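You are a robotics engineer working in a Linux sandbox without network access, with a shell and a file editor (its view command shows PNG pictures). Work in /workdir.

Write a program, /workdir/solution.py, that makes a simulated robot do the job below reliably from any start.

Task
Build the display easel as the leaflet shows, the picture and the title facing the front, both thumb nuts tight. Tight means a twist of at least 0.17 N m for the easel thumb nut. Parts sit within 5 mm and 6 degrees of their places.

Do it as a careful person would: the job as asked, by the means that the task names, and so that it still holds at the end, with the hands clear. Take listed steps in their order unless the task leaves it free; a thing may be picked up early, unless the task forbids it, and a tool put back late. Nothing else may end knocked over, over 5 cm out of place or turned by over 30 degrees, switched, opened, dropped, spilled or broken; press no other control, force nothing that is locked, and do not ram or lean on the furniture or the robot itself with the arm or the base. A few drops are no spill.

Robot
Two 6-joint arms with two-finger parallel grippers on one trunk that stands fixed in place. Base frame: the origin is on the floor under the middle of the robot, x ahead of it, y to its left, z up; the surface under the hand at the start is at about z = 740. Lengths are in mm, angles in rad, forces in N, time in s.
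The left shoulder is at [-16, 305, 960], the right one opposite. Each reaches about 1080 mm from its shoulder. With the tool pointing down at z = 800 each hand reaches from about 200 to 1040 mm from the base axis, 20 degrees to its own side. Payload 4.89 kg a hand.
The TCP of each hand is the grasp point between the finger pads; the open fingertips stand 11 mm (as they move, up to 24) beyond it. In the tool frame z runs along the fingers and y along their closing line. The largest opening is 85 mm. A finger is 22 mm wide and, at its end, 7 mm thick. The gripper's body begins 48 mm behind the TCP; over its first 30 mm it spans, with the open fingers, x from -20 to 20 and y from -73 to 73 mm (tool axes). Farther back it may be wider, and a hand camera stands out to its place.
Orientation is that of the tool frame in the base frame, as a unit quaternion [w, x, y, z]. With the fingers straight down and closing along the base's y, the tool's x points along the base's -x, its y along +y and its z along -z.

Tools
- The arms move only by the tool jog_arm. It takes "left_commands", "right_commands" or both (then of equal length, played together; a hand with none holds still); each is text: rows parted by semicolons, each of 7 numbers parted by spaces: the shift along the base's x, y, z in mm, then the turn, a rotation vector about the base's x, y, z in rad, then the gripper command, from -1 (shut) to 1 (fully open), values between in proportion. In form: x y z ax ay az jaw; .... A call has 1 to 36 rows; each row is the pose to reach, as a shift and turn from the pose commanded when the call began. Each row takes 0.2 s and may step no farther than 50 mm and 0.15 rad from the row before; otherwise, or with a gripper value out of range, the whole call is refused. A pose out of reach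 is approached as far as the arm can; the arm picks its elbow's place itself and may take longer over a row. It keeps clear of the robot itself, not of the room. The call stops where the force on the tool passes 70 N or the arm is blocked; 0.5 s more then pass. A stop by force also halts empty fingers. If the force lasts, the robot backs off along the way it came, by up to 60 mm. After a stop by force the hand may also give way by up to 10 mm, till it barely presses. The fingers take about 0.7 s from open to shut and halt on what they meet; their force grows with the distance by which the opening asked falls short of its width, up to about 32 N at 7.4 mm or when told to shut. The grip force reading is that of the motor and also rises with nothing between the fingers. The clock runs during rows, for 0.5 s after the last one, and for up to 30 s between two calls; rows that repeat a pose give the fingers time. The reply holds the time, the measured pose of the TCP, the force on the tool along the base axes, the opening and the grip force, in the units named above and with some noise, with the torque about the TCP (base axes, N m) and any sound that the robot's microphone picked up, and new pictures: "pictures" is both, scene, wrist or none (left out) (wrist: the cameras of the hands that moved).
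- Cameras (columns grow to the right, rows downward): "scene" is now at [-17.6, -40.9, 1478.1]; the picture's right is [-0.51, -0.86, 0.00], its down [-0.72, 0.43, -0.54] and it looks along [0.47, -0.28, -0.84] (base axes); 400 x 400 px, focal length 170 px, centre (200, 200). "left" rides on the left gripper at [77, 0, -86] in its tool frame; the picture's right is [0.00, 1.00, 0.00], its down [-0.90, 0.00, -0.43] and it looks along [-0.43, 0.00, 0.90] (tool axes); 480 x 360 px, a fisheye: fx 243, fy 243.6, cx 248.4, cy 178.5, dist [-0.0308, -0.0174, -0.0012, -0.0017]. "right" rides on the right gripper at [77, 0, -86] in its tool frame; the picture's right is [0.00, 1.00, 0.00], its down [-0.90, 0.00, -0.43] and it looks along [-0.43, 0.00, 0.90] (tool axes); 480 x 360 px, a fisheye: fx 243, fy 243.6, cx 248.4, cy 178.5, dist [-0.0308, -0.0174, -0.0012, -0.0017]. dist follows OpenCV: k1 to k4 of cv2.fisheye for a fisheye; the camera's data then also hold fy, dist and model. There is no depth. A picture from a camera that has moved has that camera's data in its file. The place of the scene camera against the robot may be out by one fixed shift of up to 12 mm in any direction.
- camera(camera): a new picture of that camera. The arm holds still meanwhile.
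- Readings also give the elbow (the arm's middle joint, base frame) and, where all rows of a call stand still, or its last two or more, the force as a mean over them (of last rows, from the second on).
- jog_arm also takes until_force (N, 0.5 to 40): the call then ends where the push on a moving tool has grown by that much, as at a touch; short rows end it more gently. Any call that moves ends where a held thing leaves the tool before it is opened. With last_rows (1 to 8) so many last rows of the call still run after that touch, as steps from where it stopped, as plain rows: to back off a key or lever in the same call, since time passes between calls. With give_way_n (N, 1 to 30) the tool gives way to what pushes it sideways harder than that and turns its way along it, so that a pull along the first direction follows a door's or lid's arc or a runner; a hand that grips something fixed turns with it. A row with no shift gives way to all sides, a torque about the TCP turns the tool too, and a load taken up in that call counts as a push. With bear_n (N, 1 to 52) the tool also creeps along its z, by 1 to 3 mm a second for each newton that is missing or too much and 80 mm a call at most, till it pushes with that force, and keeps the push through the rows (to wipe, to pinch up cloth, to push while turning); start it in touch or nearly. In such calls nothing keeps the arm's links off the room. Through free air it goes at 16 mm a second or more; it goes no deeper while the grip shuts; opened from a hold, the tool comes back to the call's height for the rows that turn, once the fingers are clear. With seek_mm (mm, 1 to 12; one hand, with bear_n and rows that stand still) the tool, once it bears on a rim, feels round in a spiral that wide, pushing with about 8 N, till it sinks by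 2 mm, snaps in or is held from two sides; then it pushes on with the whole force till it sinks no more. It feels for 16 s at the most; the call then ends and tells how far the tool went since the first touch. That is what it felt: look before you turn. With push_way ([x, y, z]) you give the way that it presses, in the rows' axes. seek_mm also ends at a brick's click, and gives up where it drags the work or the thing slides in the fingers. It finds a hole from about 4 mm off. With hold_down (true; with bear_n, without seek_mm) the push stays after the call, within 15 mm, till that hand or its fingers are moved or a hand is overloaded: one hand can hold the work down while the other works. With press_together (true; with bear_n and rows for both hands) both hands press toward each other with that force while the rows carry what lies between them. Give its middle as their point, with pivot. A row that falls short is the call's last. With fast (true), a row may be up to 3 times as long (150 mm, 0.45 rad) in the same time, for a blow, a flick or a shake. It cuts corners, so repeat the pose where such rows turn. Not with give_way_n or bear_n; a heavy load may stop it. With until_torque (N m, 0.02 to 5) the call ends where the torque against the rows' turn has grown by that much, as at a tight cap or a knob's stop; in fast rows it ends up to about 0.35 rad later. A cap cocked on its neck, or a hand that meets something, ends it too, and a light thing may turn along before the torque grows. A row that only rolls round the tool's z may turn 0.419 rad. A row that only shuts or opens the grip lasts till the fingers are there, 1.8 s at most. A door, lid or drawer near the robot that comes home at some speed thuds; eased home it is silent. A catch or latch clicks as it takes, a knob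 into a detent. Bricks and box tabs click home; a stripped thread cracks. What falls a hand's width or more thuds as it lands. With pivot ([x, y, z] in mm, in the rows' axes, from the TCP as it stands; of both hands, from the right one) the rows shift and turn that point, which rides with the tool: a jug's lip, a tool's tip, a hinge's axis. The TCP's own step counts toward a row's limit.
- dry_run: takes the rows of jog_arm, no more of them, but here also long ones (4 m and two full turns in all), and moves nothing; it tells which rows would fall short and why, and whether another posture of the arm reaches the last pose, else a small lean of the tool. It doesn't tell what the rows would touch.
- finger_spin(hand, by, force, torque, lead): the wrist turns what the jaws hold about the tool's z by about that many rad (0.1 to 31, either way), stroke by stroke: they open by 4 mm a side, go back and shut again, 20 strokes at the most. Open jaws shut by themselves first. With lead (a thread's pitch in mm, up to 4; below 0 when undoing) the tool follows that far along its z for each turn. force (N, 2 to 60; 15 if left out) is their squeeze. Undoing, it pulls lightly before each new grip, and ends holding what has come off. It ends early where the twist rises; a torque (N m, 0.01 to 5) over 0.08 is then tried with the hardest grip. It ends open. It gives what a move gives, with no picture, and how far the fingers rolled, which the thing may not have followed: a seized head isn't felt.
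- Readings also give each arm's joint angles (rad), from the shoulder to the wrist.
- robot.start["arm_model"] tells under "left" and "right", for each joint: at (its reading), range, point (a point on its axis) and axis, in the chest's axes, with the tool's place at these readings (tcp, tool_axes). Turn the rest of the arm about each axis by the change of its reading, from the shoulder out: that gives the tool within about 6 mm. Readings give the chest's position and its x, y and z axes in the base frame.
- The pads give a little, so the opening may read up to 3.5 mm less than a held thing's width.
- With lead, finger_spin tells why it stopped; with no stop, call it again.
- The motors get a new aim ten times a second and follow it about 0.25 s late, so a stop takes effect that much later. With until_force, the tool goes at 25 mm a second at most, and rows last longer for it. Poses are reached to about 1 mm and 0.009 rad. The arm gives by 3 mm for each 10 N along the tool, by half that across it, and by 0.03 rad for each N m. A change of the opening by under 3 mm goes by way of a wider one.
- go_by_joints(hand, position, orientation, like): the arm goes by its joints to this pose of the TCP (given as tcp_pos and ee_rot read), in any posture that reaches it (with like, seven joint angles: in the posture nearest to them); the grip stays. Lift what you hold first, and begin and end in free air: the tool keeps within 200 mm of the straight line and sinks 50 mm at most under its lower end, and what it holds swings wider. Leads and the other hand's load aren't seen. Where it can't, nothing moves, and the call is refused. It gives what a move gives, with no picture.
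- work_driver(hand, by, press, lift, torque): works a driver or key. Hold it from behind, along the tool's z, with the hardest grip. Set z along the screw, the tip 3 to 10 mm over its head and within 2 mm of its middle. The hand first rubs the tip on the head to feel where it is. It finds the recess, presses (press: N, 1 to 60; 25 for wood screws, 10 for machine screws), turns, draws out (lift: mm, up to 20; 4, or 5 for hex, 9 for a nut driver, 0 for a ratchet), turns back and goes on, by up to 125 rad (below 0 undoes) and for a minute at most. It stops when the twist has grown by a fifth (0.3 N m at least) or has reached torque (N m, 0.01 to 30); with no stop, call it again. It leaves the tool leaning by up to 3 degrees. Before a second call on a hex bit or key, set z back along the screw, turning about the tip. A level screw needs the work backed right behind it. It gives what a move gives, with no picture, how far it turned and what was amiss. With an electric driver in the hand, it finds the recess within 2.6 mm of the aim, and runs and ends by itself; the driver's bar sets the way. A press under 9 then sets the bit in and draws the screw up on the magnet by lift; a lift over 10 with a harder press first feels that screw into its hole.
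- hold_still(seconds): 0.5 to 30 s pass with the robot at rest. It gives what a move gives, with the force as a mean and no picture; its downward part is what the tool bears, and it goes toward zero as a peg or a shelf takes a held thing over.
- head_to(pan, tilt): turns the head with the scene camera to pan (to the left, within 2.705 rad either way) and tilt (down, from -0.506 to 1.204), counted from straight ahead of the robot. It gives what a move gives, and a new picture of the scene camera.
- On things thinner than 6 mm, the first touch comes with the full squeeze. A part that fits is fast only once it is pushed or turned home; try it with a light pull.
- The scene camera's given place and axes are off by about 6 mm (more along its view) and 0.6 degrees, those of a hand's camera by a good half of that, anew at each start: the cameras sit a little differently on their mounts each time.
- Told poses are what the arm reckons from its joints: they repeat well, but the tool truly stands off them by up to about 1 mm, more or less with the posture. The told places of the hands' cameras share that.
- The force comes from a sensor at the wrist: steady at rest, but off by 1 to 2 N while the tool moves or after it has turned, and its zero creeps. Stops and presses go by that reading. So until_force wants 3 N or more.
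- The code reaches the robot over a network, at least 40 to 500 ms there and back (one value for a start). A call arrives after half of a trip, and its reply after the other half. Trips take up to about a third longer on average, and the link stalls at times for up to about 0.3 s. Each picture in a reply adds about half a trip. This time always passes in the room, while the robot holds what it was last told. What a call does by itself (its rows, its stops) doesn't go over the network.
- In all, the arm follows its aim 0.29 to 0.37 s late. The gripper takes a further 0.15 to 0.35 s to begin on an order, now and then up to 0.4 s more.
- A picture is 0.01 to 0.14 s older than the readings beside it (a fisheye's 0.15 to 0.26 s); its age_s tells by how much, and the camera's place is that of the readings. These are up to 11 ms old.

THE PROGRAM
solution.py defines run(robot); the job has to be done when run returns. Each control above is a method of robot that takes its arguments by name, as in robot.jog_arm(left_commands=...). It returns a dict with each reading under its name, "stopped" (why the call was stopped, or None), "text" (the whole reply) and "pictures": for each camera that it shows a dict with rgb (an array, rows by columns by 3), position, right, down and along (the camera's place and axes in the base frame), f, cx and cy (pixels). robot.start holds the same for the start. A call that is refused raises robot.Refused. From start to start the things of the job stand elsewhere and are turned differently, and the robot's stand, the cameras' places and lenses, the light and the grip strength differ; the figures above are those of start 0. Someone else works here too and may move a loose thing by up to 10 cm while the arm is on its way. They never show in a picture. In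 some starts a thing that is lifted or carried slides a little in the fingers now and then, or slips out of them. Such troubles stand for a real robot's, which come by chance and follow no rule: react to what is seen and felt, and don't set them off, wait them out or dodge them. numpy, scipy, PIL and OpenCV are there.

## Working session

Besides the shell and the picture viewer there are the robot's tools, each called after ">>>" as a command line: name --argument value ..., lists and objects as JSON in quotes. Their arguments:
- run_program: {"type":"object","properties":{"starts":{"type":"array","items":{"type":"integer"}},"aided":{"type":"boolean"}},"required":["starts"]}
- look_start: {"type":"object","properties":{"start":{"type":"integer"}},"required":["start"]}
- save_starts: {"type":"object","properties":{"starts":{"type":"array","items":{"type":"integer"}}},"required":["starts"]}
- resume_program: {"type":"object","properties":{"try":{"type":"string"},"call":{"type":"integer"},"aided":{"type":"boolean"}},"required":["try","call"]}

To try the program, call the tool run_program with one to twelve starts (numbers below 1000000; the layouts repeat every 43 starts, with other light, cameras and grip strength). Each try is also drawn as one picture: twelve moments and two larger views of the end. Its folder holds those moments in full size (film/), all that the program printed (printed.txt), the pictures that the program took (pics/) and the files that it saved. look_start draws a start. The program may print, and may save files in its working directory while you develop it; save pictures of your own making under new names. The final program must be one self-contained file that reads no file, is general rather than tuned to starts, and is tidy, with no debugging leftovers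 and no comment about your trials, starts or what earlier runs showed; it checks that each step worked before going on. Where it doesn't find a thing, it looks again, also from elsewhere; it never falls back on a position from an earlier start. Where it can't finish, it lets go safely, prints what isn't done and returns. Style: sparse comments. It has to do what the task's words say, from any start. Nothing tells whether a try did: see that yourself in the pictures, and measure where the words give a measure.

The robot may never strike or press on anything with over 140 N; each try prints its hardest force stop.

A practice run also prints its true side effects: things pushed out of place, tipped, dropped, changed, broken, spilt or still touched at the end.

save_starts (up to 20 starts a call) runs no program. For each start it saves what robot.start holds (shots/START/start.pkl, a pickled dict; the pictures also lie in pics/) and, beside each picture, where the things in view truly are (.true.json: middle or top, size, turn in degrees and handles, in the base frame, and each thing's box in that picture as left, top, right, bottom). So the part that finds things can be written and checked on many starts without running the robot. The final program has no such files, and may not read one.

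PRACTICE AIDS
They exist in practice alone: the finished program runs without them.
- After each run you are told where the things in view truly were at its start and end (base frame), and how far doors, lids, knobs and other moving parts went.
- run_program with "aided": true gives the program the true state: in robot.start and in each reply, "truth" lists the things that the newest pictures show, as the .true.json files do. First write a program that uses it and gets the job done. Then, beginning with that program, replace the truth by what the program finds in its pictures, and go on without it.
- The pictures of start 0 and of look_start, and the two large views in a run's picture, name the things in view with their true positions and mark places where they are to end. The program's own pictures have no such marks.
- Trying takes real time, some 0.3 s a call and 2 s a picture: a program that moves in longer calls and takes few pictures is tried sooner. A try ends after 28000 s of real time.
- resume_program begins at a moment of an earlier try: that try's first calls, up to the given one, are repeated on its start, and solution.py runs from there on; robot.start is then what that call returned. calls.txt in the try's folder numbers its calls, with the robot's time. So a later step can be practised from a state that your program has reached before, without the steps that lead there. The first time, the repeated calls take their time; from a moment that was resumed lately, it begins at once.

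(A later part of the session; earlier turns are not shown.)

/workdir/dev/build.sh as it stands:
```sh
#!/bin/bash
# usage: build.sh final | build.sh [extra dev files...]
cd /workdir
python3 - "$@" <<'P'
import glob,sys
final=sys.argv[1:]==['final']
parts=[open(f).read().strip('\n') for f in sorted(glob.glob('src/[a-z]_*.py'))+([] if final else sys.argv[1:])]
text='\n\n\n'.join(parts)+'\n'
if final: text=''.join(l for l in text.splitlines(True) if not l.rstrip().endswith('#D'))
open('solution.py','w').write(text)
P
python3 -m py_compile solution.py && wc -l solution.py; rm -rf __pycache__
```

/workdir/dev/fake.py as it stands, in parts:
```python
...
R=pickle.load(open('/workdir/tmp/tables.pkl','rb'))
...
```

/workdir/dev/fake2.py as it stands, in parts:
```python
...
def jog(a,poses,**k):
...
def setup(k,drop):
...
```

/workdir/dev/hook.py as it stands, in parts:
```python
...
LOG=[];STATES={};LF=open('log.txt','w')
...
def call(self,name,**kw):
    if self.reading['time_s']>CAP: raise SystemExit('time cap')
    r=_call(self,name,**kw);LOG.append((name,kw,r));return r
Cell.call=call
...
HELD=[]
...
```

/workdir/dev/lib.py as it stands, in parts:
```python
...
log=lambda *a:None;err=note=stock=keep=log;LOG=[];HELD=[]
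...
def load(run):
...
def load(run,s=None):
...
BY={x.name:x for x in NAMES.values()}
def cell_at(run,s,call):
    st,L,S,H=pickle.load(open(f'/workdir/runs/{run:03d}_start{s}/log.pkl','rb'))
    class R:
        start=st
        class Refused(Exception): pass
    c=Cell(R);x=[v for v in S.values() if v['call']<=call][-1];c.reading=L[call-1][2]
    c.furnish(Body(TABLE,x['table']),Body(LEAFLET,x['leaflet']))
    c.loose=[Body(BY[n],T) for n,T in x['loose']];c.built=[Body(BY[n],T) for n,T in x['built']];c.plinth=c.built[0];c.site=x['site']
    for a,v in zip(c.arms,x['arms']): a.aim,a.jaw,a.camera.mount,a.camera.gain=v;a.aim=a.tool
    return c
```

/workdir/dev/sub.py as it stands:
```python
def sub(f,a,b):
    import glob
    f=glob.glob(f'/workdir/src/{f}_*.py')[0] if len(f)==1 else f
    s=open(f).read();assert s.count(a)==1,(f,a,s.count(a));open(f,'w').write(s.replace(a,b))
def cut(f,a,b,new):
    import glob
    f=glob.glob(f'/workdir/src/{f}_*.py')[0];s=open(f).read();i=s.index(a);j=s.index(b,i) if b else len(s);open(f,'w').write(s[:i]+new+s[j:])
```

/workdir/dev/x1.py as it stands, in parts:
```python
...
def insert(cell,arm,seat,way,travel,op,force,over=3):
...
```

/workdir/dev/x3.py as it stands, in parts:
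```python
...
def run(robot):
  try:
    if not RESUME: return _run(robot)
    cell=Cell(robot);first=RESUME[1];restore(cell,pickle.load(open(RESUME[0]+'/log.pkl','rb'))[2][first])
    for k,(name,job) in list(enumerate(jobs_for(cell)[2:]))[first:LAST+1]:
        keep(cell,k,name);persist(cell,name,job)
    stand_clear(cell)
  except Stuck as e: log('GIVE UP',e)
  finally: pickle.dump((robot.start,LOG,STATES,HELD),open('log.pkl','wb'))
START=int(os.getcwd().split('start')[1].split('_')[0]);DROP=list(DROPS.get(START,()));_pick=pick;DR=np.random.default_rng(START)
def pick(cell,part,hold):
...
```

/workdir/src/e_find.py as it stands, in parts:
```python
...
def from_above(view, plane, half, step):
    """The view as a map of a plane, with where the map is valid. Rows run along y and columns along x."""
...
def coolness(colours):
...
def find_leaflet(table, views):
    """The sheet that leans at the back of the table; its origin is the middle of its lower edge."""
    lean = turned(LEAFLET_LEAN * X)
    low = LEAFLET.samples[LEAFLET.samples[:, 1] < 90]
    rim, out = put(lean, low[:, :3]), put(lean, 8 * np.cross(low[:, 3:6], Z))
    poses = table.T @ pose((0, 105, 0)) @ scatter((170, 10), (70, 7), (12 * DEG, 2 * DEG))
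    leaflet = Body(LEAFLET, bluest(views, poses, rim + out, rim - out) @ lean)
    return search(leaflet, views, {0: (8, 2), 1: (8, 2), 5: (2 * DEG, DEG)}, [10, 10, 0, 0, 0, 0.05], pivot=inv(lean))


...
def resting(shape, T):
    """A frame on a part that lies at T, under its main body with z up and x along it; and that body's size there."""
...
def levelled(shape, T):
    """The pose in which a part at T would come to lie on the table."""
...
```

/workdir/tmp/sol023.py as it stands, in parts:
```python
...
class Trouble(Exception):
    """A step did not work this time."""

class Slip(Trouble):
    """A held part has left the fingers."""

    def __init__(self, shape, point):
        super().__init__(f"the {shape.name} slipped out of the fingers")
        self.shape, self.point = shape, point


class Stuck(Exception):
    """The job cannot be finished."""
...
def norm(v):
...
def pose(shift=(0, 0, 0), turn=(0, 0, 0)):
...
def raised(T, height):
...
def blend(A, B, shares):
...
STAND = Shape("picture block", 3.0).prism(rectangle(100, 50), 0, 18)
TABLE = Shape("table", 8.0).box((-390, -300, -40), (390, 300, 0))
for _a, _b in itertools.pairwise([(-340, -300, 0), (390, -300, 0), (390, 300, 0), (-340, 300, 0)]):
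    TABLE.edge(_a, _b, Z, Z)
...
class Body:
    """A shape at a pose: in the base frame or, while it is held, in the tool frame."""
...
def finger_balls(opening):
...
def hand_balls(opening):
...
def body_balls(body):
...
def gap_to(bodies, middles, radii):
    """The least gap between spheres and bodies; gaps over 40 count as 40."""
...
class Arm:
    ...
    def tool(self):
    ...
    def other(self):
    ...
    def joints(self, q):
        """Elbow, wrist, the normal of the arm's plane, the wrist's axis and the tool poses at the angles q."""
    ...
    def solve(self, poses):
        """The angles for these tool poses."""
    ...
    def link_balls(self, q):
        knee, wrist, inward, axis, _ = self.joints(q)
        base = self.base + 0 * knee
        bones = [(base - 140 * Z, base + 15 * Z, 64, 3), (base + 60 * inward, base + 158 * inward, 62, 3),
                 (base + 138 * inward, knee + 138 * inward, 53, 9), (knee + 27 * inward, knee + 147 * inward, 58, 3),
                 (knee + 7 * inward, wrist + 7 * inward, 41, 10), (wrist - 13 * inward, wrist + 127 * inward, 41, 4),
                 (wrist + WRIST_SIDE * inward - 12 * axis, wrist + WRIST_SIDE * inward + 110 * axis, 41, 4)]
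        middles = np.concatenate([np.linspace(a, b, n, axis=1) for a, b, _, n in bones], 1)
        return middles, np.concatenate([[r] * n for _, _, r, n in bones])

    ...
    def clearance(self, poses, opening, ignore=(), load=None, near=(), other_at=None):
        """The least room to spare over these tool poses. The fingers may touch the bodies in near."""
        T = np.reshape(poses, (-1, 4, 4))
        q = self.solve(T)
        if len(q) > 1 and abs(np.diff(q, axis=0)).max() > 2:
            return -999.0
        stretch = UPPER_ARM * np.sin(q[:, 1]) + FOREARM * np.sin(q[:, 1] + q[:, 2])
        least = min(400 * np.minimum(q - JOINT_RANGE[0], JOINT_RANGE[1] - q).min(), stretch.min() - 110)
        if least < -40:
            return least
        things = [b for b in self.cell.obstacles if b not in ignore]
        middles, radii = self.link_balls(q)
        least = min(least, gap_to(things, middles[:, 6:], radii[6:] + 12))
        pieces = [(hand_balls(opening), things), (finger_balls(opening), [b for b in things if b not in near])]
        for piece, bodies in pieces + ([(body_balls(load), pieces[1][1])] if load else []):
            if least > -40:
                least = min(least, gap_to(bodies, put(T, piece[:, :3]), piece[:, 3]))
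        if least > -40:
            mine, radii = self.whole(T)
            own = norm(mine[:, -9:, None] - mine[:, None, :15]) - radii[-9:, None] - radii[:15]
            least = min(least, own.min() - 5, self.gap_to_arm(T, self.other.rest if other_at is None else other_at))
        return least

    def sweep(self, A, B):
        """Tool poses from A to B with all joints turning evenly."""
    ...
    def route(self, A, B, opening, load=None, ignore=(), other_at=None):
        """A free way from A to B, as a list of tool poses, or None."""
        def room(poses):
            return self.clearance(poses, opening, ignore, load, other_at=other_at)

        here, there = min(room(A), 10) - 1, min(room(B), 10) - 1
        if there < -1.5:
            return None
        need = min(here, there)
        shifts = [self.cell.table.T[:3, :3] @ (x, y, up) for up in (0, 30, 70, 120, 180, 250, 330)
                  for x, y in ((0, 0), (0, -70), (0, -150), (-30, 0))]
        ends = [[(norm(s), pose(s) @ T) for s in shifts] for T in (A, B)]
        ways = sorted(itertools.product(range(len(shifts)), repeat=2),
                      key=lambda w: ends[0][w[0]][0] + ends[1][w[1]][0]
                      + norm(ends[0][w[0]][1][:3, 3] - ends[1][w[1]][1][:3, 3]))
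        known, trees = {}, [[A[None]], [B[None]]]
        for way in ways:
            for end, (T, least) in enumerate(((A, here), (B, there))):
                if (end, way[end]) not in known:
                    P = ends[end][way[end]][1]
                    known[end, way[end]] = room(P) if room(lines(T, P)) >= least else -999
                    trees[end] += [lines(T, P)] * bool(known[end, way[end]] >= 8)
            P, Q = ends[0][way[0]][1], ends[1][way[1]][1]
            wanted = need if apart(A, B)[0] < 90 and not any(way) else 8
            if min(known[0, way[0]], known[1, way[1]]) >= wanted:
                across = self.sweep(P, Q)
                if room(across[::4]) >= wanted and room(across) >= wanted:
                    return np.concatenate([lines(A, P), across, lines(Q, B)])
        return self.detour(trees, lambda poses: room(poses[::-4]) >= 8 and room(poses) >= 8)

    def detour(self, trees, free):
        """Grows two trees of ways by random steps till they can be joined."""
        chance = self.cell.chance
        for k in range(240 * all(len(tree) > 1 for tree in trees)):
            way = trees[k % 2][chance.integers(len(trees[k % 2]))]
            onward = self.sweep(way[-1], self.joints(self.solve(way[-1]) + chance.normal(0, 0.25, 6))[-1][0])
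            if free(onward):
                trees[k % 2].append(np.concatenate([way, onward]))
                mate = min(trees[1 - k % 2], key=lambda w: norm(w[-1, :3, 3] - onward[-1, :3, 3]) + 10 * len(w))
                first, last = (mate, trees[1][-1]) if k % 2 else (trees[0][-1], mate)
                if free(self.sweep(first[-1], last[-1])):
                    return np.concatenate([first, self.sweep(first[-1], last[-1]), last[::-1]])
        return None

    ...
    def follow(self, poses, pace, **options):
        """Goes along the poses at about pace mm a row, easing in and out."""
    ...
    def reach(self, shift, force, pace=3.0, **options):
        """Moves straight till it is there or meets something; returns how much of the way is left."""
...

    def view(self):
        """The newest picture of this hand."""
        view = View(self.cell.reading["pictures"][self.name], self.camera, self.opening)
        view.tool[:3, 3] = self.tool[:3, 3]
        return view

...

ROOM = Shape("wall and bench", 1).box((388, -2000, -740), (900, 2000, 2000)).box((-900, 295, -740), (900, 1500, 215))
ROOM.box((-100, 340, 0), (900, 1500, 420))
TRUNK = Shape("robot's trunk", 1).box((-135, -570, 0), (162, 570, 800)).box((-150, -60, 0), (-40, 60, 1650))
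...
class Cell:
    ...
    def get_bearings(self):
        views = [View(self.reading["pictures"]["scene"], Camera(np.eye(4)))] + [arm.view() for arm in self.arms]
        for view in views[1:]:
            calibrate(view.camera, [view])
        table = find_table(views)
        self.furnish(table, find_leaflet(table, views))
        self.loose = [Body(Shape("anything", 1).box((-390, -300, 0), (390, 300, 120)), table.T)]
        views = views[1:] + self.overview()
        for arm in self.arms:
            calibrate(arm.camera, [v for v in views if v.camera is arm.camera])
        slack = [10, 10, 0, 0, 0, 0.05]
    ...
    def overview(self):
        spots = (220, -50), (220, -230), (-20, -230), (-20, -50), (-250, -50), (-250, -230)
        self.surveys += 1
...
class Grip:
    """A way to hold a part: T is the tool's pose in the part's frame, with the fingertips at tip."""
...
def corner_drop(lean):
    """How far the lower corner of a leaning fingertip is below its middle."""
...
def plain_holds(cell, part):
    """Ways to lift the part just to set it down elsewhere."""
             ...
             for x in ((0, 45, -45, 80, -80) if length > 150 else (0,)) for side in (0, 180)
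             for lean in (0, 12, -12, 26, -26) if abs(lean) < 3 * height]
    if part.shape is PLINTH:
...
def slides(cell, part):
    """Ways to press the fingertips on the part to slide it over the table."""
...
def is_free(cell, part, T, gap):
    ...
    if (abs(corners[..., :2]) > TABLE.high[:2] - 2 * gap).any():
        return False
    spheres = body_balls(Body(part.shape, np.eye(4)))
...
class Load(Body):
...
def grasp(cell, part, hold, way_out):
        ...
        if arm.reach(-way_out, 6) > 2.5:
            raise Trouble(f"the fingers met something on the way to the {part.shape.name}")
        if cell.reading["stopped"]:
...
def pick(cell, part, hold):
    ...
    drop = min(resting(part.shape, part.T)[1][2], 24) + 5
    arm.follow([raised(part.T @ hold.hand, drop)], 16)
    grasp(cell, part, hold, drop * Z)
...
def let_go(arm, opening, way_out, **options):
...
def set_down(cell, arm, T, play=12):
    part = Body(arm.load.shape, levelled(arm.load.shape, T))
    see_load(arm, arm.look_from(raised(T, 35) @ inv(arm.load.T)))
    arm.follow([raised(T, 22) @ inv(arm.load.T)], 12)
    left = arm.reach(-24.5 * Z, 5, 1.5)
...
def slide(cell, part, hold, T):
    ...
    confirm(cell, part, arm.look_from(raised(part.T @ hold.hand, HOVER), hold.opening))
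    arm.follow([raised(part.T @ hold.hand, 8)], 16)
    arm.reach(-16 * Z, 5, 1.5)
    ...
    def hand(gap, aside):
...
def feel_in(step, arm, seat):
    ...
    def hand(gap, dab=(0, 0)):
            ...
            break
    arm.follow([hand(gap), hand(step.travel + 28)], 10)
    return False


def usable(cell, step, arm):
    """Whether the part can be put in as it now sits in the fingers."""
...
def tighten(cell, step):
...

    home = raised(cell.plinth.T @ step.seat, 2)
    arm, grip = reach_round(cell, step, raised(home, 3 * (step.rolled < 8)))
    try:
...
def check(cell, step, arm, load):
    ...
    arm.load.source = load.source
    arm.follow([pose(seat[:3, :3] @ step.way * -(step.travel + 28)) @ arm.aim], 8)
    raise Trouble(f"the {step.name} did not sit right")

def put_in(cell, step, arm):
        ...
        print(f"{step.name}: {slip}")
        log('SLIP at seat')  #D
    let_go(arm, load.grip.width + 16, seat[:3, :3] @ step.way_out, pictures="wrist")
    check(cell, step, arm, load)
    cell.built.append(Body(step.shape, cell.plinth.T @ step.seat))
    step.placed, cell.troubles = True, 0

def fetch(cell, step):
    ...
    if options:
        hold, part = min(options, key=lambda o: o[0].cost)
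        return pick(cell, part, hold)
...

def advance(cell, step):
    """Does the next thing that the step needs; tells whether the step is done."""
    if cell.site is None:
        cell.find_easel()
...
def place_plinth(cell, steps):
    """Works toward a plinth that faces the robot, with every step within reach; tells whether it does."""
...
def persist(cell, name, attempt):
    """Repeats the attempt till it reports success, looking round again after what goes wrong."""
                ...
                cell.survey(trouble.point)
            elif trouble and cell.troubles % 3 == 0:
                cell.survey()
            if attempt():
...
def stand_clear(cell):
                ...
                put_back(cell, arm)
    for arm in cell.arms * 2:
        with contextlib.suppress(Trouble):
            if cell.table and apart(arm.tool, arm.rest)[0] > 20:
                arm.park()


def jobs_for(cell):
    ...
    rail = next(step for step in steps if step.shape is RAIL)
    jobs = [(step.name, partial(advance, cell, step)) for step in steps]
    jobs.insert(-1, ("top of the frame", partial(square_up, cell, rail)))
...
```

View /workdir/tmp/a.png

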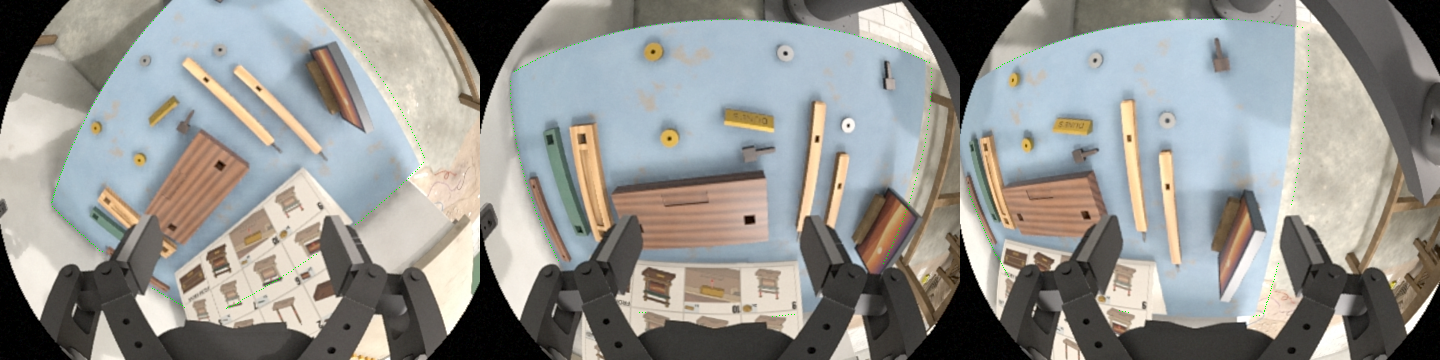

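```bash
cd /workdir/dev; ls ../runs | wc -l; du -sh ../runs; df -h /workdir | tail -1; cat > ../tmp/a.py <<'E'
import sys;sys.path.insert(0,'/workdir/dev')
from lib import *
from layouts import things
done=set()
for f in sorted(glob.glob('../runs/0[12]*/log.pkl'))[::-1]:
    n=f.split('/')[2];run,s=int(n[:3]),n.split('start')[1]
    if s in done or not s.isdigit(): continue
    try: L,V,S,H=load(run,int(s));T=list(S.values())[0]['table']
    except Exception as e: continue
    views=[v for k,v in V.items() if not isinstance(k,str) and k<=6]
    if not views: continue
    done.add(s);num=den=0
    for v in views:
        col,ok,p=from_above(v,T@pose((-390,-120,0)),(90,150),3);num=num+(ok*(abs(coolness(col)-coolness(200*BLUE))<.2)).sum(0);den=den+ok.sum(0)
    r=num/(den+1e-9);print(s,-480+3*np.argmax(np.convolve(r,[1,1,1,-1,-1,-1],'same')[3:])+9,end='; ',flush=True)
E
python3 ../tmp/a.py; cat fake2.py; cat fake.py | head -60
```

```text
51
3.9G	../runs
/dev/vda        252G  5.3G   76G   7% /
9 -372; 6 -366; 5 -372; 41 -366; 30 -378; 13 -372; 10 -369; 4 -366; 39 -366; 22 -372; 17 -375; 1 -375; 8 -369; 38 -375; 3 -366; 27 -372; 16 -369; 12 -366; import lib,time,io
from lib import *
from fake import cell_for
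rng=None;o=[];W={}
def jog(a,poses,**k):
    T=np.reshape(poses,(-1,4,4));r=a.cell.reading;a.aim=T[-1];q=Rotation.from_matrix(T[-1,:3,:3]).as_quat()
    r[a.name+'_tcp_pos']=T[-1,:3,3];r[a.name+'_ee_rot']=[q[3],*q[:3]];r[a.name+'_grip_width']=a.load.width if a.load else (a.jaw+1)*42.5;r['stopped']=None
    return r
Arm.jog=jog;Arm.view=lambda a:None
lib.as_seen=lib.confirm=lib.see_load=lib.check=Cell.see_easel=Cell.take_stock=lambda *a:None
lib.see_seat=lambda c,s,a,v:c.plinth.T@s.seat
def fe(c):
    [c.look_at(put(c.plinth.T, (x, 0, 30)), (300, 360, 420), (30, 15, 40, 0)) for x in (70, -70)];c.site=c.plinth.T
Cell.find_easel=fe
lib.refit=lambda b,*a,**k:(setattr(b,'match',1 if W.setdefault('sq',0) else 0),W.update(sq=1),b)[2]
def grasp(c,p,h,w):
    a=h.arm;a.jog([p.T@h.hand]);a.set_opening(h.grip.width);a.load=Load(p.shape,inv(h.held),a,h.grip)
lib.grasp=grasp
_pick=pick
def pick(c,p,h):
    _pick(c,p,h)
    if p.shape.name in W['drop']:
        W['drop'].remove(p.shape.name);h.arm.load=None;s=p.shape
        lies=[l for l in LIES[s] if l!=ON_END or s is PEG];lie=lies[rng.integers(len(lies))]
        for k in range(3000):
            R=turned(np.multiply(lie,DEG))@(turned(rng.integers(4)*np.pi/2*Z) if s is POST else turned(rng.integers(2)*np.pi*Z) if s is PICTURE else np.eye(4))
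            yaw=heading(p.T@resting(s,p.T)[0])-heading(R@resting(s,R)[0])+rng.normal(0,.4 if s.length>100 else 3)
            m=p.middle+(c.plinth.middle-p.middle)*rng.choice([0,0,rng.uniform(),1.1])+rng.normal(0,25+k/20,3)
            T=levelled(s,pose(m,yaw*Z)@R@pose(-s.middle))
            if is_free(c,p,T,1):break
        c.loose.append(Body(s,T));o.append('[%s %d,%d @%s]'%(s.name[-5:],*lie[:2],put(inv(c.plinth.T),put(T,s.middle))[:2].round().astype(int)))
        raise Slip(s,m)
lib.pick=pick
def feel(s,a,seat): a.jog([seat@inv(a.load.T)]);return True
lib.feel_in=feel
def tight(c,s):
    a,g=reach_round(c,s,c.plinth.T@s.seat);let_go(a,44,s.way_out);return True
lib.tighten=tight
def lg(*a):
    if a[0]=='TROUBLE' and 'slipped' not in str(a[1]) and 'stood' not in str(a[1]): o.append('T:'+str(a[1])[:22])
    if a[0] in('rearrange','turn_over'): o.append(a[0][0]+a[1][-4:])
lib.log=lg
def setup(k,drop):
    global rng
    rng=np.random.default_rng(k);c=cell_for(k%43);c.reading=dict(c.reading);W.clear();W['drop']=list(drop);o.clear()
    c.furnish(Body(TABLE,pose(rng.normal(0,2,3)*[1,1,0])@c.table.T),Body(LEAFLET,pose(rng.normal(0,2,3)*[1,1,0])@c.leaflet.T))
    for b in c.loose+c.built:
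        if b.shape not in(PICTURE,STAND): b.T=pose(rng.normal(0,.7,3)*[1,1,.4])@b.T
    b=rng.choice([b for b in c.loose+c.built if b.shape not in(PICTURE,STAND)])
    for _ in range(200):
        T=pose(unit(rng.normal(0,1,3)*[1,1,0])*rng.uniform(25,100))@about(b.middle,rng.normal(0,.15)*Z)@b.T
        if is_free(c,b,T,3): b.T=T;break
    return c
if __name__=='__main__':
  for k in eval(sys.argv[1]):
    c=setup(k,sys.argv[2:]);t=time.time();ok=True
    with contextlib.redirect_stdout(io.StringIO()):
        try:
            for j in jobs_for(c):
                n=len(o);persist(c,*j)
                if sys.argv[2:] and not W['drop']: break
            stand_clear(c)
        except Stuck as e: ok=False;o[:n]=[];o.append('FAIL '+j[0])
    if not ok or any(x[:2]=='T:' for x in o): print('\n%d'%k,*[x for i,x in enumerate(o) if x not in o[max(0,i-3):i] and (not ok or x[0] in'T[')],flush=True)
    else: print('%d:%.0fs'%(k,time.time()-t),end=' ',flush=True)
import lib
from lib import *
from layouts import things
from ba import truth_bodies
R=pickle.load(open('/workdir/tmp/tables.pkl','rb'))
class Fake:
    class Refused(Exception): pass
    def __init__(s,k): s.start=start(k)
def cell_for(k):
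    c=Cell(Fake(k));c.furnish(Body(TABLE,R[k][0]),Body(LEAFLET,R[k][1]));c.loose=truth_bodies(things(k))
    c.plinth=c.loose.pop(0);c.built=[c.plinth]
    return c
if __name__=='__main__':
  import time;t=time.time();o=[];H={}
  def moved(c,p,h,T):
    d=c.table.T[:3,:3].T@(put(T,p.shape.middle)-p.middle);o.append(f"{p.shape.name[-5:]}:{'c' if h.grip else 's'}{h.arm.name[0]}{d[0]:.0f},{d[1]:.0f},{rotvec(T@inv(p.T))[2]/DEG:.0f}");p.T=T
  lib.pick=lambda c,p,h:H.update(p=p,h=h)
  lib.set_down=lambda c,a,T,pl:moved(c,H.pop('p'),H['h'],T)
  lib.slide=moved;lib.confirm=Cell.survey=Cell.look_at=lambda *a:None
  for k in eval(sys.argv[1]):
    c=cell_for(k);o.clear();t1=time.time();arms=''
    try:
      assert any(place_plinth(c,leaflet_steps()) for _ in range(5))
      assert any(bring_forward(c,leaflet_steps()) for _ in range(7));o.append('/')
      for st in leaflet_steps():
        if any(b.shape is st.shape for b in c.loose):
          for _ in range(5):
            fetch(c,st)
            if 'p' in H: c.loose.remove(H.pop('p'));arms+=H['h'].arm.name[0];break
          else: o.append('LOOP')
        c.built.append(Body(st.shape,c.plinth.T@st.seat))
    except (Trouble,AssertionError) as e: o.append('FAIL %s %d'%(e,len(c.built)))
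    print('%2d %.0fs l%d'%(k,time.time()-t1,arms.count('l')),*(o if len(sys.argv)>2 or len(o)>8 else [x for x in o if x[:4] in('lint','FAIL','LOOP')]+[len(o)]),end=' | ',flush=True)
```

```bash
cd /workdir/dev; pkill -f fake2; python3 - <<'E'
from sub import *
sub('b',"box((-390, -300, -40), (390, 300, 0))","box((-380, -300, -40), (380, 300, 0))")
sub('b',"[(-340, -300, 0), (390, -300, 0), (390, 300, 0), (-340, 300, 0)]","[(-350, -300, 0), (380, -300, 0), (380, 300, 0), (-350, 300, 0)]")
sub('f',"box((388, -2000","box((378, -2000")
sub('f',"ROOM.box((-100, 340","ROOM.box((-110, 340")
sub('f',"box((-390, -300, 0), (390, 300, 120))","box((-380, -300, 0), (380, 300, 120))")
sub('f',"(220, -50), (220, -230), (-20, -230), (-20, -50), (-250, -50), (-250, -230)","(210, -50), (210, -230), (-30, -230), (-30, -50), (-260, -50), (-260, -230)")
sub('e',"pose((0, 105, 0)) @ scatter","pose((-10, 105, 0)) @ scatter")
sub('d',"""(knee + 7 * inward, wrist + 7 * inward, 41, 10), (wrist - 13 * inward, wrist + 127 * inward, 41, 4),
                 (wrist + WRIST_SIDE * inward - 12 * axis, wrist + WRIST_SIDE * inward + 110 * axis, 41, 4)]""",
"""(knee + 7 * inward, wrist + 7 * inward, 65, 10), (wrist - 13 * inward, wrist + 127 * inward, 52, 4),
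                 (wrist + WRIST_SIDE * inward - 20 * axis, wrist + WRIST_SIDE * inward + 105 * axis, 48, 4)]""")
sub('fake.py',"Body(TABLE,R[k][0])","Body(TABLE,R[k][0]@pose(10*X))")
sub('lib.py',"Body(TABLE,x['table'])","Body(TABLE,x['table']@pose(10*X*(run<24)))")
E
(timeout 550 python3 fake2.py 'range(0,22)' > ../tmp/o1 2>&1 &) ; timeout 550 python3 fake2.py 'range(22,43)' > ../tmp/o2 2>&1; sleep 5; cat ../tmp/o1 ../tmp/o2
```

```text
0:14s 1:12s 2:11s 3:9s 4:23s 5:10s 6:15s 7:12s 
8 T:no free way for the le FAIL title block
9:17s 10:12s 11:13s 12:15s 13:7s 14:10s 15:19s 16:67s 17:15s 18:9s 19:9s 20:11s 22:14s 23:12s 24:8s 25:10s 26:9s 27:31s 28:10s 29:10s 30:14s 31:86s 
32 rrail T:there is no way to tak FAIL clamp bar
33:15s 34:10s 35:11s 36:12s 37:10s 38:10s 39:15s 40:11s 41:14s 42:12s 
```

```bash
cd /workdir/dev; cat ../tmp/o1 | tail -2; cat > why.py <<'E'
import sys
from fake2 import *
import fake2
k=int(sys.argv[1]);c=setup(k,sys.argv[2:])
def parts(a,T,op,load=None,ignore=()):
    q=a.solve(T);m,r=a.link_balls(q);out={}
    for b in a.cell.obstacles:
        if b in ignore: continue
        for n,g in (('link',gap_to([b],m[:,6:],r[6:]+12)),('hand',gap_to([b],put(T,hand_balls(op)[:,:3]),hand_balls(op)[:,3])),('fing',gap_to([b],put(T,finger_balls(op)[:,:3]),finger_balls(op)[:,3])))+((('load',gap_to([b],put(T,body_balls(load)[:,:3]),body_balls(load)[:,3])),) if load else ()):
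            if g<14: out[n+':'+b.shape.name]=round(float(g))
    return q.round(2),put(inv(c.plinth.T),T[:3,3]).round(),'clr %.1f'%a.clearance(T,op,load=load),out
_go=Arm.go;N=[0]
def go(a,T,opening=None,**k):
    try: return _go(a,T,opening,**k)
    except Trouble as e:
        print(e,a.opening,opening,a.load and a.load.shape.name,'\n from',*parts(a,a.tool,a.opening,a.load),'\n to',*parts(a,T,opening or a.opening,a.load),'\n other',*parts(a.other,a.other.tool,a.other.opening));N[0]+=1
        if N[0]>1: sys.exit()
        raise
Arm.go=go
if __name__=='__main__':
  for j in jobs_for(c): persist(c,*j)
E
timeout 200 python3 why.py 8 | cut -c1-250 & timeout 200 python3 why.py 104 'clamp bar' > ../tmp/o2; wait; timeout 200 python3 why.py 116 'head rail' >> ../tmp/o2; cut -c1-250 ../tmp/o2
```

```text
8 T:no free way for the le FAIL title block
9:17s 10:12s 11:13s 12:15s 13:7s 14:10s 15:19s 16:67s 17:15s 18:9s 19:9s 20:11s top of the frame: it stood 0.0 mm off its place
no free way for the left arm 64.0 None title block 
 from [[-0.36  0.45  2.12 -0.2   1.77 -0.78]] [-120.  -90.   61.] clr 24.0 {} 
 to [[-0.36  0.64  1.63 -0.08  1.84 -1.28]] [ -0. -39.  84.] clr -7.5 {'link:post': 2, 'fing:ledge': 11, 'hand:picture': 14, 'hand:clamp bar': 5, 'link:head rail': 10, 'link:washer': 6, 'link:thumb nut': -7} 
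 other [[-0.8  -0.5   1.6  -0.    1.57  0.  ]] [ 104. -737.  529.] clr 27.7 {}
title block: no free way for the left arm
no free way for the left arm 64.0 None title block 
 from [[-0.36  0.45  2.12 -0.2   1.77 -0.78]] [-120.  -90.   61.] clr 24.0 {} 
 to [[-0.36  0.64  1.63 -0.08  1.84 -1.28]] [ -0. -39.  84.] clr -7.5 {'link:post': 2, 'fing:ledge': 11, 'hand:picture': 14, 'hand:clamp bar': 5, 'link:head rail': 10, 'link:washer': 6, 'link:thumb nut': -7} 
 other [[-0.8  -0.5   1.6  -0.    1.57  0.  ]] [ 104. -737.  529.] clr 27.7 {}
clamp bar: the clamp bar slipped out of the fingers
no free way for the right arm 45.999999999969994 49.99999999997 None 
 from [[0.22 1.19 0.27 0.56 1.94 2.61]] [ 198. -121.  178.] clr 7.5 {'link:wall and bench': 12, 'hand:clamp bar': 11, 'fing:clamp bar': 7} 
 to [[-0.2   0.66  1.92 -0.71  0.71 -0.72]] [ 194. -156.  170.] clr 9.5 {'fing:clamp bar': 9} 
 other [[ 0.6  -0.5   1.6  -0.    1.57 -0.  ]] [-543.  165.  529.] clr 35.6 {}
clamp bar: no free way for the right arm
no free way for the right arm 45.999999999969994 49.99999999997 None 
 from [[0.22 1.19 0.27 0.56 1.94 2.61]] [ 198. -121.  178.] clr 7.5 {'link:wall and bench': 12, 'hand:clamp bar': 11, 'fing:clamp bar': 7} 
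 to [[-0.2   0.66  1.92 -0.71  0.71 -0.72]] [ 194. -156.  170.] clr 9.5 {'fing:clamp bar': 9} 
 other [[ 0.6  -0.5   1.6  -0.    1.57 -0.  ]] [-543.  165.  529.] clr 35.6 {}
head rail: the head rail slipped out of the fingers
top of the frame: it stood 0.0 mm off its place
```

```bash
cd /workdir/dev; python3 - <<'E'
from sub import *
sub('d',"gap_to(things, middles[:, 6:], radii[6:] + 12)","gap_to(self.cell.obstacles, middles[:, 6:], radii[6:] + 8)")
sub('d',"return self.detour(trees, lambda poses: room(poses[::-4]) >= 8 and room(poses) >= 8)","return self.detour(trees, room, need)")
cut('d',"    def detour(","    def jog(",'''    def detour(self, trees, room, need):
        """Grows two trees of ways by random steps till they can be joined. Near their roots less room will do."""
        def free(poses):
            out = poses[np.min([norm(poses[:, :3, 3] - tree[0][0, :3, 3]) for tree in trees], 0) > 50]
            return (not len(out) or room(out[::-4]) >= 8 and room(out) >= 8) and room(poses) >= need

        chance = self.cell.chance
        for k in range(300):
            way = trees[k % 2][chance.integers(len(trees[k % 2]))]
            onward = self.sweep(way[-1], self.joints(self.solve(way[-1]) + chance.normal(0, 0.25, 6))[-1][0])
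            if free(onward):
                trees[k % 2].append(np.concatenate([way, onward]))
                mate = min(trees[1 - k % 2], key=lambda w: norm(w[-1, :3, 3] - onward[-1, :3, 3]) + 10 * len(w))
                first, last = (mate, trees[1][-1]) if k % 2 else (trees[0][-1], mate)
                if free(self.sweep(first[-1], last[-1])):
                    return np.concatenate([first, self.sweep(first[-1], last[-1]), last[::-1]])
        return None

''')
E
(timeout 550 python3 fake2.py '[8,32,21,16,31]' > ../tmp/o1 2>&1 &) ; (timeout 250 python3 fake2.py '[104,127,116]' 'clamp bar'; timeout 200 python3 fake2.py '[117,116]' 'head rail') > ../tmp/o2 2>&1; sleep 5; cat ../tmp/o1 ../tmp/o2
```

```text
8:12s 
32 rrail T:there is no way to tak FAIL clamp bar
21:10s 
104 [p bar 180,0 @[229 -92]] T:no free way for the ri
127:14s 
116 [p bar 90,0 @[179 -31]] T:no free way for the ri
117:15s 116:21s 
```

```bash
cd /workdir/dev; cat >> lib.py <<'E'
def top(c,extra=()):
    im=np.full((640,800,3),255,np.uint8);B=inv(c.table.T)
    for b in [c.table,c.leaflet]+c.loose+c.built+list(extra):
        for so in b.shape.solids:
            p=put(B@b.T,so)[:,:2]*[1,-1]+[400,320];cv2.polylines(im,[cv2.convexHull(p.astype(np.int32))],True,(0,0,255) if b in extra else (0,0,0),1)
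        cv2.putText(im,b.shape.name[:5],tuple((put(B,b.middle)[:2]*[1,-1]+[385,320]).astype(int).tolist()),0,.4,(255,0,0))
    return im
E
cat > ../tmp/a.py <<'E'
import sys;sys.path.insert(0,'/workdir/dev')
from fake2 import *
c=setup(32,[]);ims=[top(c)]
for j in jobs_for(c):
    if j[0]=='clamp bar': break
    persist(c,*j)
try:
    for _ in range(3): j[1]()
except Trouble as e: print(e)
print(o,[put(inv(c.table.T),a.base) for a in c.arms]);ims.append(top(c));cv2.imwrite('../tmp/a.png',np.hstack(ims))
p=[b for b in c.loose if b.shape is CLAMP][0];print(len(plain_holds(c,p)),len(slides(c,p)))
E
timeout 300 python3 ../tmp/a.py; cat ../tmp/o1
```

```text
there is no way to take hold of the clamp bar
['rinth', 'rpeg', 'rrail'] [array([ 155.88, -591.15,  220.1 ]), array([-684.12, -592.56,  220.1 ])]
0 0
8:12s 
32 rrail T:there is no way to tak FAIL clamp bar
21:10s 
```

View /workdir/tmp/a.png

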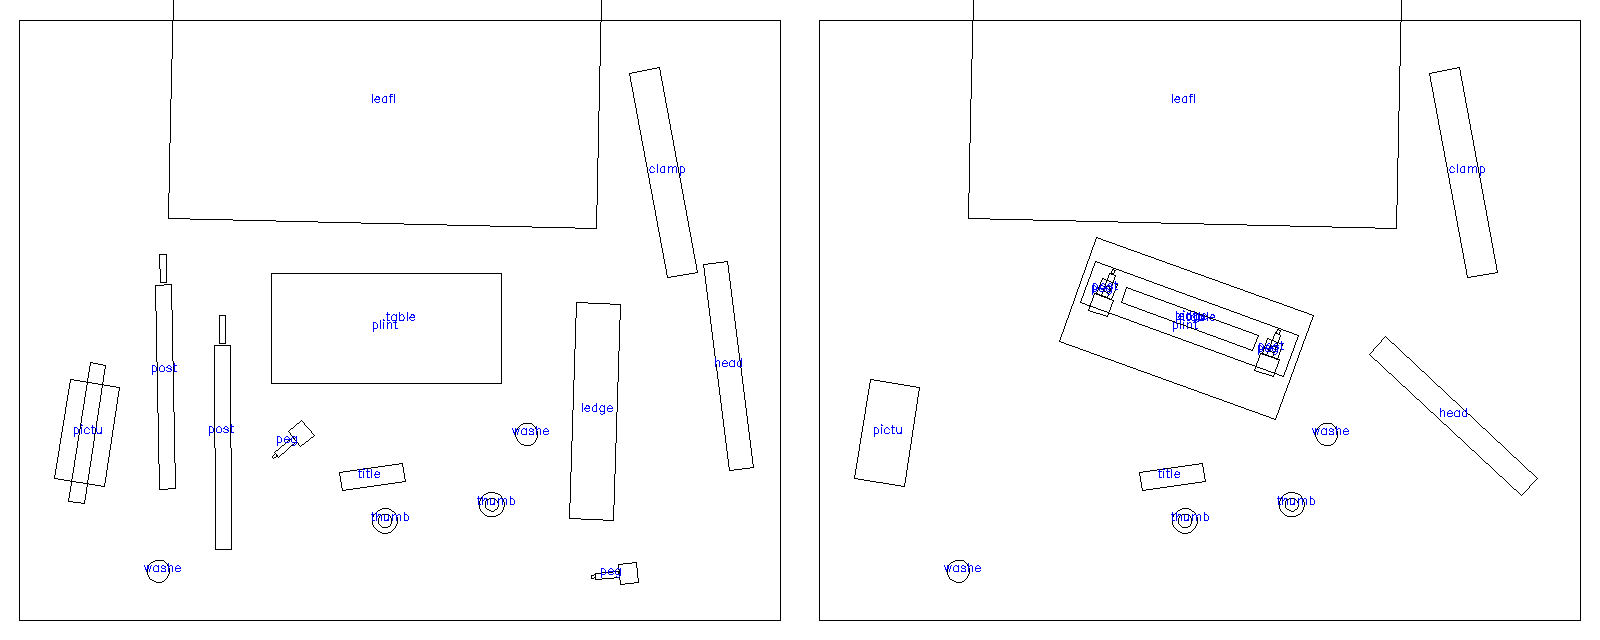

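```bash
cd /workdir/dev; pkill -f fake2; cat > ../tmp/a.py <<'E'
import sys;sys.path.insert(0,'/workdir/dev')
from lib import *
import lib
out=[]
for f in sorted(glob.glob('../runs/0[12]*/log.pkl'))[::-1]:
    n=f.split('/')[2];run,s=int(n[:3]),n.split('start')[1]
    if run<17 or not s.isdigit(): continue
    st,L,S,H=pickle.load(open(f,'rb'))
    if L[0][0]=='old': continue
    c=cell_at(run,int(s),len(L))
    for k,(nm,kw,r) in enumerate(L):
        x=[v for v in S.values() if v['call']<=k]
        if not x: continue
        B=[Body(BY[n],T) for n,T in x[-1]['built']];c.reading=r
        a=c.arms['left_commands' in kw];m,rad=a.link_balls(a.solve(a.tool))
        for nm,sl in(('fore',slice(18,28)),('w1cap',slice(28,29)),('w1',slice(29,32)),('w2',slice(32,36))):
            for on,bs in(('wall',c.fixed[2:3]),('leaf',c.fixed[1:2]),('easel',B)):
                g=gap_to(bs,m[:,sl],50)+50
                if g<80: out.append((nm,on,round(g),n,k+1,'leant' in r['text']))
for key,g in itertools.groupby(sorted(out),lambda o:o[:2]): print(key,[o[2:] for o in g][:4])
E
timeout 550 python3 ../tmp/a.py
```

```text
Traceback (most recent call last):
  File "/workdir/dev/../tmp/a.py", line 8, in <module>
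    st,L,S,H=pickle.load(open(f,'rb'))
    ^^^^^^^^
ValueError: not enough values to unpack (expected 4, got 3)
```

```bash
cd /workdir/dev; sed -i "s/    st,L,S,H=pickle.load(open(f,'rb'))/    try: st,L,S,H=pickle.load(open(f,'rb'))\n    except Exception: continue/; s/if L\[0\]\[0\]=='old': continue/if len(L)<30 or L[0][0]=='old': continue/" ../tmp/a.py; timeout 550 python3 ../tmp/a.py
```

```text
('fore', 'easel') [(63, '019_start8', 138, False), (63, '019_start8', 139, False), (63, '023_start41', 208, True), (63, '023_start41', 209, True)]
('fore', 'wall') [(71, '021_start4', 134, False), (71, '021_start4', 136, False), (71, '021_start4', 137, False), (71, '021_start4', 138, False)]
('w1', 'easel') [(55, '018_start8', 365, False), (56, '018_start8', 364, False), (61, '018_start8', 209, False), (61, '018_start8', 210, False)]
('w1cap', 'easel') [(61, '019_start27', 261, False), (62, '019_start27', 260, False), (62, '019_start8', 138, False), (62, '019_start8', 139, False)]
('w1cap', 'wall') [(56, '021_start4', 134, False), (56, '021_start4', 135, False), (56, '021_start4', 136, False), (56, '021_start4', 137, False)]
('w2', 'easel') [(56, '020_start16', 311, False), (59, '023_start41', 202, False), (59, '023_start41', 203, False), (60, '019_start16', 238, False)]
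('w2', 'leaf') [(66, '020_start16', 36, False), (66, '020_start16', 37, False), (75, '021_start4', 37, False), (75, '021_start4', 38, False)]
('w2', 'wall') [(74, '021_start4', 77, False), (75, '021_start4', 79, False), (76, '020_start12', 162, False), (76, '021_start4', 78, False)]
```

```bash
cd /workdir/dev; python3 - <<'E'
from sub import *
sub('d',"wrist + 7 * inward, 65, 10), (wrist - 13 * inward, wrist + 127 * inward, 52, 4)","wrist + 7 * inward, 63, 10), (wrist - 13 * inward, wrist + 127 * inward, 50, 4)")
sub('d',"105 * axis, 48, 4)","105 * axis, 47, 4)")
sub('g',"for lean in (0, 12, -12, 26, -26) if abs(lean) < 3 * height]","for lean in (0, 12, -12, 26, -26, 40, -40) if abs(lean) < 3.5 * height]")
E
timeout 280 python3 fake2.py '[32]' & timeout 280 python3 why.py 104 'clamp bar' | cut -c1-250; wait
```

```text
clamp bar: the clamp bar slipped out of the fingers
top of the frame: it stood 0.0 mm off its place

32 rrail T:there is no way to tak FAIL clamp bar
```

```bash
cd /workdir/dev; cat > ../tmp/a.py <<'E'
import sys;sys.path.insert(0,'/workdir/dev');sys.argv=['','32']
from why import *
p=[b for b in c.loose if b.shape is CLAMP][0];c.loose=[p];a=c.arms[0]
level,(length,width,height)=resting(p.shape,p.T)
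for x in (80,-80):
  for side in (0,180):
    for lean in (0,26,-26,40,-40):
        g=Grip((x,0,.9+corner_drop(lean)),side,lean,width);T=p.T@level@g.T
        if put(inv(c.table.T),T[:3,3])[1]<120: print(x,side,lean,*parts(a,T,42,ignore=[p,c.table]))
E
python3 ../tmp/a.py | cut -c1-200
```

```text
80 0 0 [[-0.39  0.71  1.64  0.    1.57 -0.57]] [-292.  -77.   25.] clr -56.8 {'link:wall and bench': -61}
80 0 26 [[-0.5   0.67  1.97 -0.36  1.29 -0.63]] [-294.  -66.   27.] clr -63.8 {'link:wall and bench': -68}
80 0 -26 [[-0.3   0.92  1.17  0.41  1.78 -0.44]] [-290.  -87.   27.] clr -49.8 {'link:leaflet': 6, 'link:wall and bench': -54}
80 0 40 [[-0.57  0.75  2.07 -0.55  1.12 -0.62]] [-295.  -62.   26.] clr -67.5 {'link:wall and bench': -72}
80 0 -40 [[-0.27  1.09  0.85  0.65  1.86 -0.36]] [-289.  -92.   26.] clr -47.2 {'link:leaflet': -19, 'hand:leaflet': 0, 'link:wall and bench': -51, 'hand:wall and bench': 3}
80 180 0 [[-0.39  0.71  1.64 -0.    1.57  2.57]] [-292.  -77.   25.] clr -56.8 {'link:wall and bench': -61}
80 180 26 [[-0.3   0.92  1.17  0.41  1.78  2.7 ]] [-290.  -87.   27.] clr -49.8 {'link:leaflet': 6, 'link:wall and bench': -54}
80 180 -26 [[-0.5   0.67  1.97 -0.36  1.29  2.51]] [-294.  -66.   27.] clr -63.8 {'link:wall and bench': -68}
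80 180 40 [[-0.27  1.09  0.85  0.65  1.86  2.78]] [-289.  -92.   26.] clr -47.2 {'link:leaflet': -19, 'hand:leaflet': 0, 'link:wall and bench': -51, 'hand:wall and bench': 3}
80 180 -40 [[-0.57  0.75  2.07 -0.55  1.12  2.52]] [-295.  -62.   26.] clr -67.5 {'link:wall and bench': -72}
```

```bash
cd /workdir/dev; cat > slips.py <<'E'
import sys;sys.path.insert(0,'/workdir/dev')
from lib import *
for f in sorted(glob.glob('../runs/0*/log.pkl')):
    n=f.split('/')[2]
    if int(n[:3])<int(sys.argv[1]): continue
    try: st,L,S=pickle.load(open(f,'rb'))[:3]
    except Exception: continue
    o=[]
    for h in ('left','right'):
        held=None
        for k,(nm,kw,r) in enumerate(L):
            if nm=='old': continue
            w=r[h+'_grip_width'];cmd=kw.get(h+'_commands')
            if cmd:
                jaw=float(cmd.split()[-1]);want=(jaw+1)*42.5
                if held is None and w>want+6 and len(cmd.split(';'))==3: held=(k,w,r['time_s'],np.array(r[h+'_tcp_pos']),jaw)
                elif held and jaw>held[4]+.01: held=None
            if held and w<held[1]-5:
                o.append('w%.0f #%d +%dcalls +%.0fs d%s'%(held[1],k+1,k-held[0],r['time_s']-held[2],(r[h+'_tcp_pos']-held[3]).round()));held=None
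    print(n[:3],n[9:],len(L),*o,end='\n' if o else ' | ')
E
timeout 550 python3 slips.py 10
```

```text
010 24 79 | 011 24 96 | 012 24 103 | 013 24 219 w25 #179 +8calls +40s d[247. -48. 242.] w24 #197 +9calls +42s d[140. 218. 242.]
014 24 177 | Traceback (most recent call last):
  File "/workdir/dev/slips.py", line 13, in <module>
    w=r[h+'_grip_width'];cmd=kw.get(h+'_commands')
      ~^^^^^^^^^^^^^^^^^
KeyError: 'left_grip_width'
```

```bash
cd /workdir/dev; sed -i "s/if nm=='old': continue/if h+'_grip_width' not in r: continue/; s/            if held and w<held/            if nm=='finger_spin': held=None\n            if held and w<held/" slips.py; timeout 550 python3 slips.py 14;  grep -A14 "== 5 picture" ../runs/023_start30/log.txt | cut -c1-200
```

```text
014 24 177 | 016 24 176 | 017 24 200 | 018 3 273 w44 #109 +1calls +2s d[-0. -0. 35.]
018 8 369 | 019 12 620 | 019 16 427 | 019 27 613 w30 #402 +2calls +6s d[-12.  38. 187.]
019 3 395 | 019 38 289 w16 #29 +2calls +5s d[ 16. -13. 118.] w16 #108 +2calls +5s d[  7.  -8. 137.] w16 #285 +2calls +5s d[ 26. -48. 116.]
019 8 245 | 020 12 2409 | 020 16 2563 | 020 27 2500 | 020 3 2411 w20 #86 +2calls +5s d[44. 30. 35.]
020 38 2386 | 020 8 2379 | 021 1 322 | 021 17 363 | 021 22 379 | 021 30 187 | 021 39 347 | 021 4 366 | 021 41 149 | 021 9 55 | 022 10 14 | 022 13 13 | 022 30 13 | 022 41 13 | 022 5 15 | 022 6 13 | 022 9 23 | 023 10 322 | 023 13 390 w24 #254 +1calls +2s d[-1. -0. 12.]
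023 30 389 w16 #159 +2calls +7s d[-124. -162.   92.]
023 41 362 | 023 5 395 w16 #25 +1calls +3s d[-0.  0. 35.] w23 #332 +1calls +2s d[ 0. -0. 36.]
023 6 428 | 023 9 385 | == 5 picture call 151 t 424.3
confirm #152 picture [ 0.4 -0.7  0. ] 0.88 104 q 0.74/45 true[-0.7  0.6  0. ] y1 t0
 shut #157 r [612.1   6.7 846.3] w 16.0 F [0.1, 0.3, 1.1] M [-0.08, 0.01, 0.0]
TROUBLE the picture slipped out of the fingers #159
fallen picture [ 519.4 -107.8  790.2] [ 0. -0.  1.] 0.71 true[-0.3 -0.4 -0.2] y-0 t0
stock (15, 'MISS', [], 'FALSE', [])
fallen picture [ 519.5 -107.6  789.5] [ 0. -0.  1.] 0.61 true[-0.3 -0.6  0.5] y-0 t0
stock (15, 'MISS', [], 'FALSE', [('thumb nut', array([ 417.9, -359.8,  746.9])), ('thumb nut', array([ 366.5, -346.4,  746.8]))])
site 0.91 397 true[-0.7 -0.5  0.7] y-0 t0
confirm #173 picture [-0.1 -0.4  0. ] 0.86 105 q 0.75/47 true[-0.5 -0.2  0.5] y-0 t0
 shut #179 l [ 504.9 -101.7  839.9] w 16.0 F [0.1, 0.1, 0.4] M [0.04, -0.02, 0.0]
 plinth [-0.8 -0.8 -0. ] 0.05 0.99 96 true[0.1 0.3 0.7] y-0 t0
 guide [-0.   0.1] 0.88 168 true[ 1.   0.2 -0. ] y0 t0
 plinth [-0.9 -0.7 -0. ] 0.02 0.92 293 true[0.2 0.1 0.7] y-0 t0
 guide [-0.  0.] 0.92 232 true[1.1 0.1 0. ] y0 t0
```

```bash
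cd /workdir/dev; python3 - <<'E'
from sub import *
sub('a','''class Slip(Trouble):''','''class Bump(Trouble):
    """A hand has met something where nothing was known to be."""


class Slip(Trouble):''')
sub('d','''    def view(self):''','''    def lower(self, target):
        """Goes straight to the pose, but back again if it meets something."""
        start = self.aim
        if self.jog(blend(start, target, np.r_[np.linspace(0.1, 1, 10), 1]), until_force=8)["stopped"]:
            self.follow([start], 16)
            raise Bump("the hand met something on its way down")

    def view(self):''')
sub('h',"arm.follow([raised(part.T @ hold.hand, drop)], 16)","arm.lower(raised(part.T @ hold.hand, drop))")
sub('h',"arm.follow([raised(part.T @ hold.hand, 8)], 16)","arm.lower(raised(part.T @ hold.hand, 8))")
sub('h','raise Trouble(f"the fingers met something','raise Bump(f"the fingers met something')
sub('h','''    part = Body(arm.load.shape, levelled(arm.load.shape, T))
''','''    part = Body(arm.load.shape, levelled(arm.load.shape, T))
    part.quality = 1.0
''')
sub('i',"key=lambda o: o[0].cost)","key=lambda o: o[0].cost + 400 * max(0, 0.55 - o[1].quality))")
sub('i','''    arm.follow([hand(gap), hand(step.travel + 28)], 10)
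    return False''','''    return False''')
sub('i','''        log('SLIP at seat')  #D
''','''        log('SLIP at seat')  #D
    except Trouble:
        draw_out(step, arm, seat)
        raise
''')
sub('i','''    arm.follow([pose(seat[:3, :3] @ step.way * -(step.travel + 28)) @ arm.aim], 8)
''','''    draw_out(step, arm, seat)
''')
sub('i','''def usable(cell''','''def draw_out(step, arm, seat):
    left = step.travel + 28 + (inv(seat) @ arm.tool @ arm.load.T)[:3, 3] @ step.way
    arm.follow([pose(seat[:3, :3] @ step.way * -left) @ arm.aim], 8)


def usable(cell''')
sub('i','''def advance(cell, step):
    """Does the next thing that the step needs; tells whether the step is done."""
''','''def advance(cell, steps, step):
    """Does the next thing that the step needs; tells whether the step is done."""
    if cell.site is None and len(cell.built) < 2 and not place_plinth(cell, steps):
        return False
''')
sub('i','''    home = raised(cell.plinth.T @ step.seat, 2)
''','''    if step.rolled > 10 * np.pi * THREAD / PITCH:
        raise Stuck(f"the {step.name} turns without getting tight")
    home = raised(cell.plinth.T @ step.seat, 2)
''')
sub('y',"partial(advance, cell, step)","partial(advance, cell, steps, step)")
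sub('y','''            elif trouble and cell.troubles % 3 == 0:
''','''            elif isinstance(trouble, Bump) or (trouble and cell.troubles % 3 == 0):
                cell.site = None
''')
sub('y','''    for arm in cell.arms * 2:
        with contextlib.suppress(Trouble):
''','''    for arm in cell.arms * 2:
        with contextlib.suppress(Trouble):
            if arm.load:
                arm.reach((TABLE_HEIGHT - arm.tool[2, 3]) * Z, 4)
                let_go(arm, arm.opening + 8, HOVER * Z)
''')
sub('hook.py',"LOG.append((name,kw,r));return r","LOG.append(None);pickle.dump((name,kw,r),SF);return r")
sub('hook.py',"LOG=[];","SF=open('stream.pkl','w+b');LOG=[];")
sub('x3.py',"  finally: pickle.dump((robot.start,LOG,STATES,HELD),open('log.pkl','wb'))","  finally:\n    SF.seek(0);pickle.dump((robot.start,[l or pickle.load(SF) for l in LOG],STATES,HELD),open('log.pkl','wb'));os.remove('stream.pkl')")
E
cat > ../tmp/cfg.py <<'E'
import os
RESUME=None;LAST=13;CAP=1900
DROPS={}
E
cd ..; dev/build.sh dev/hook.py tmp/cfg.py dev/x3.py; cd dev; timeout 200 python3 fake2.py '[0,1,8]' & timeout 200 python3 fake2.py '[3,5]' post; wait
```

```text
2233 solution.py
3:2s 5:3s 0:18s 1:11s 8:11s 
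```

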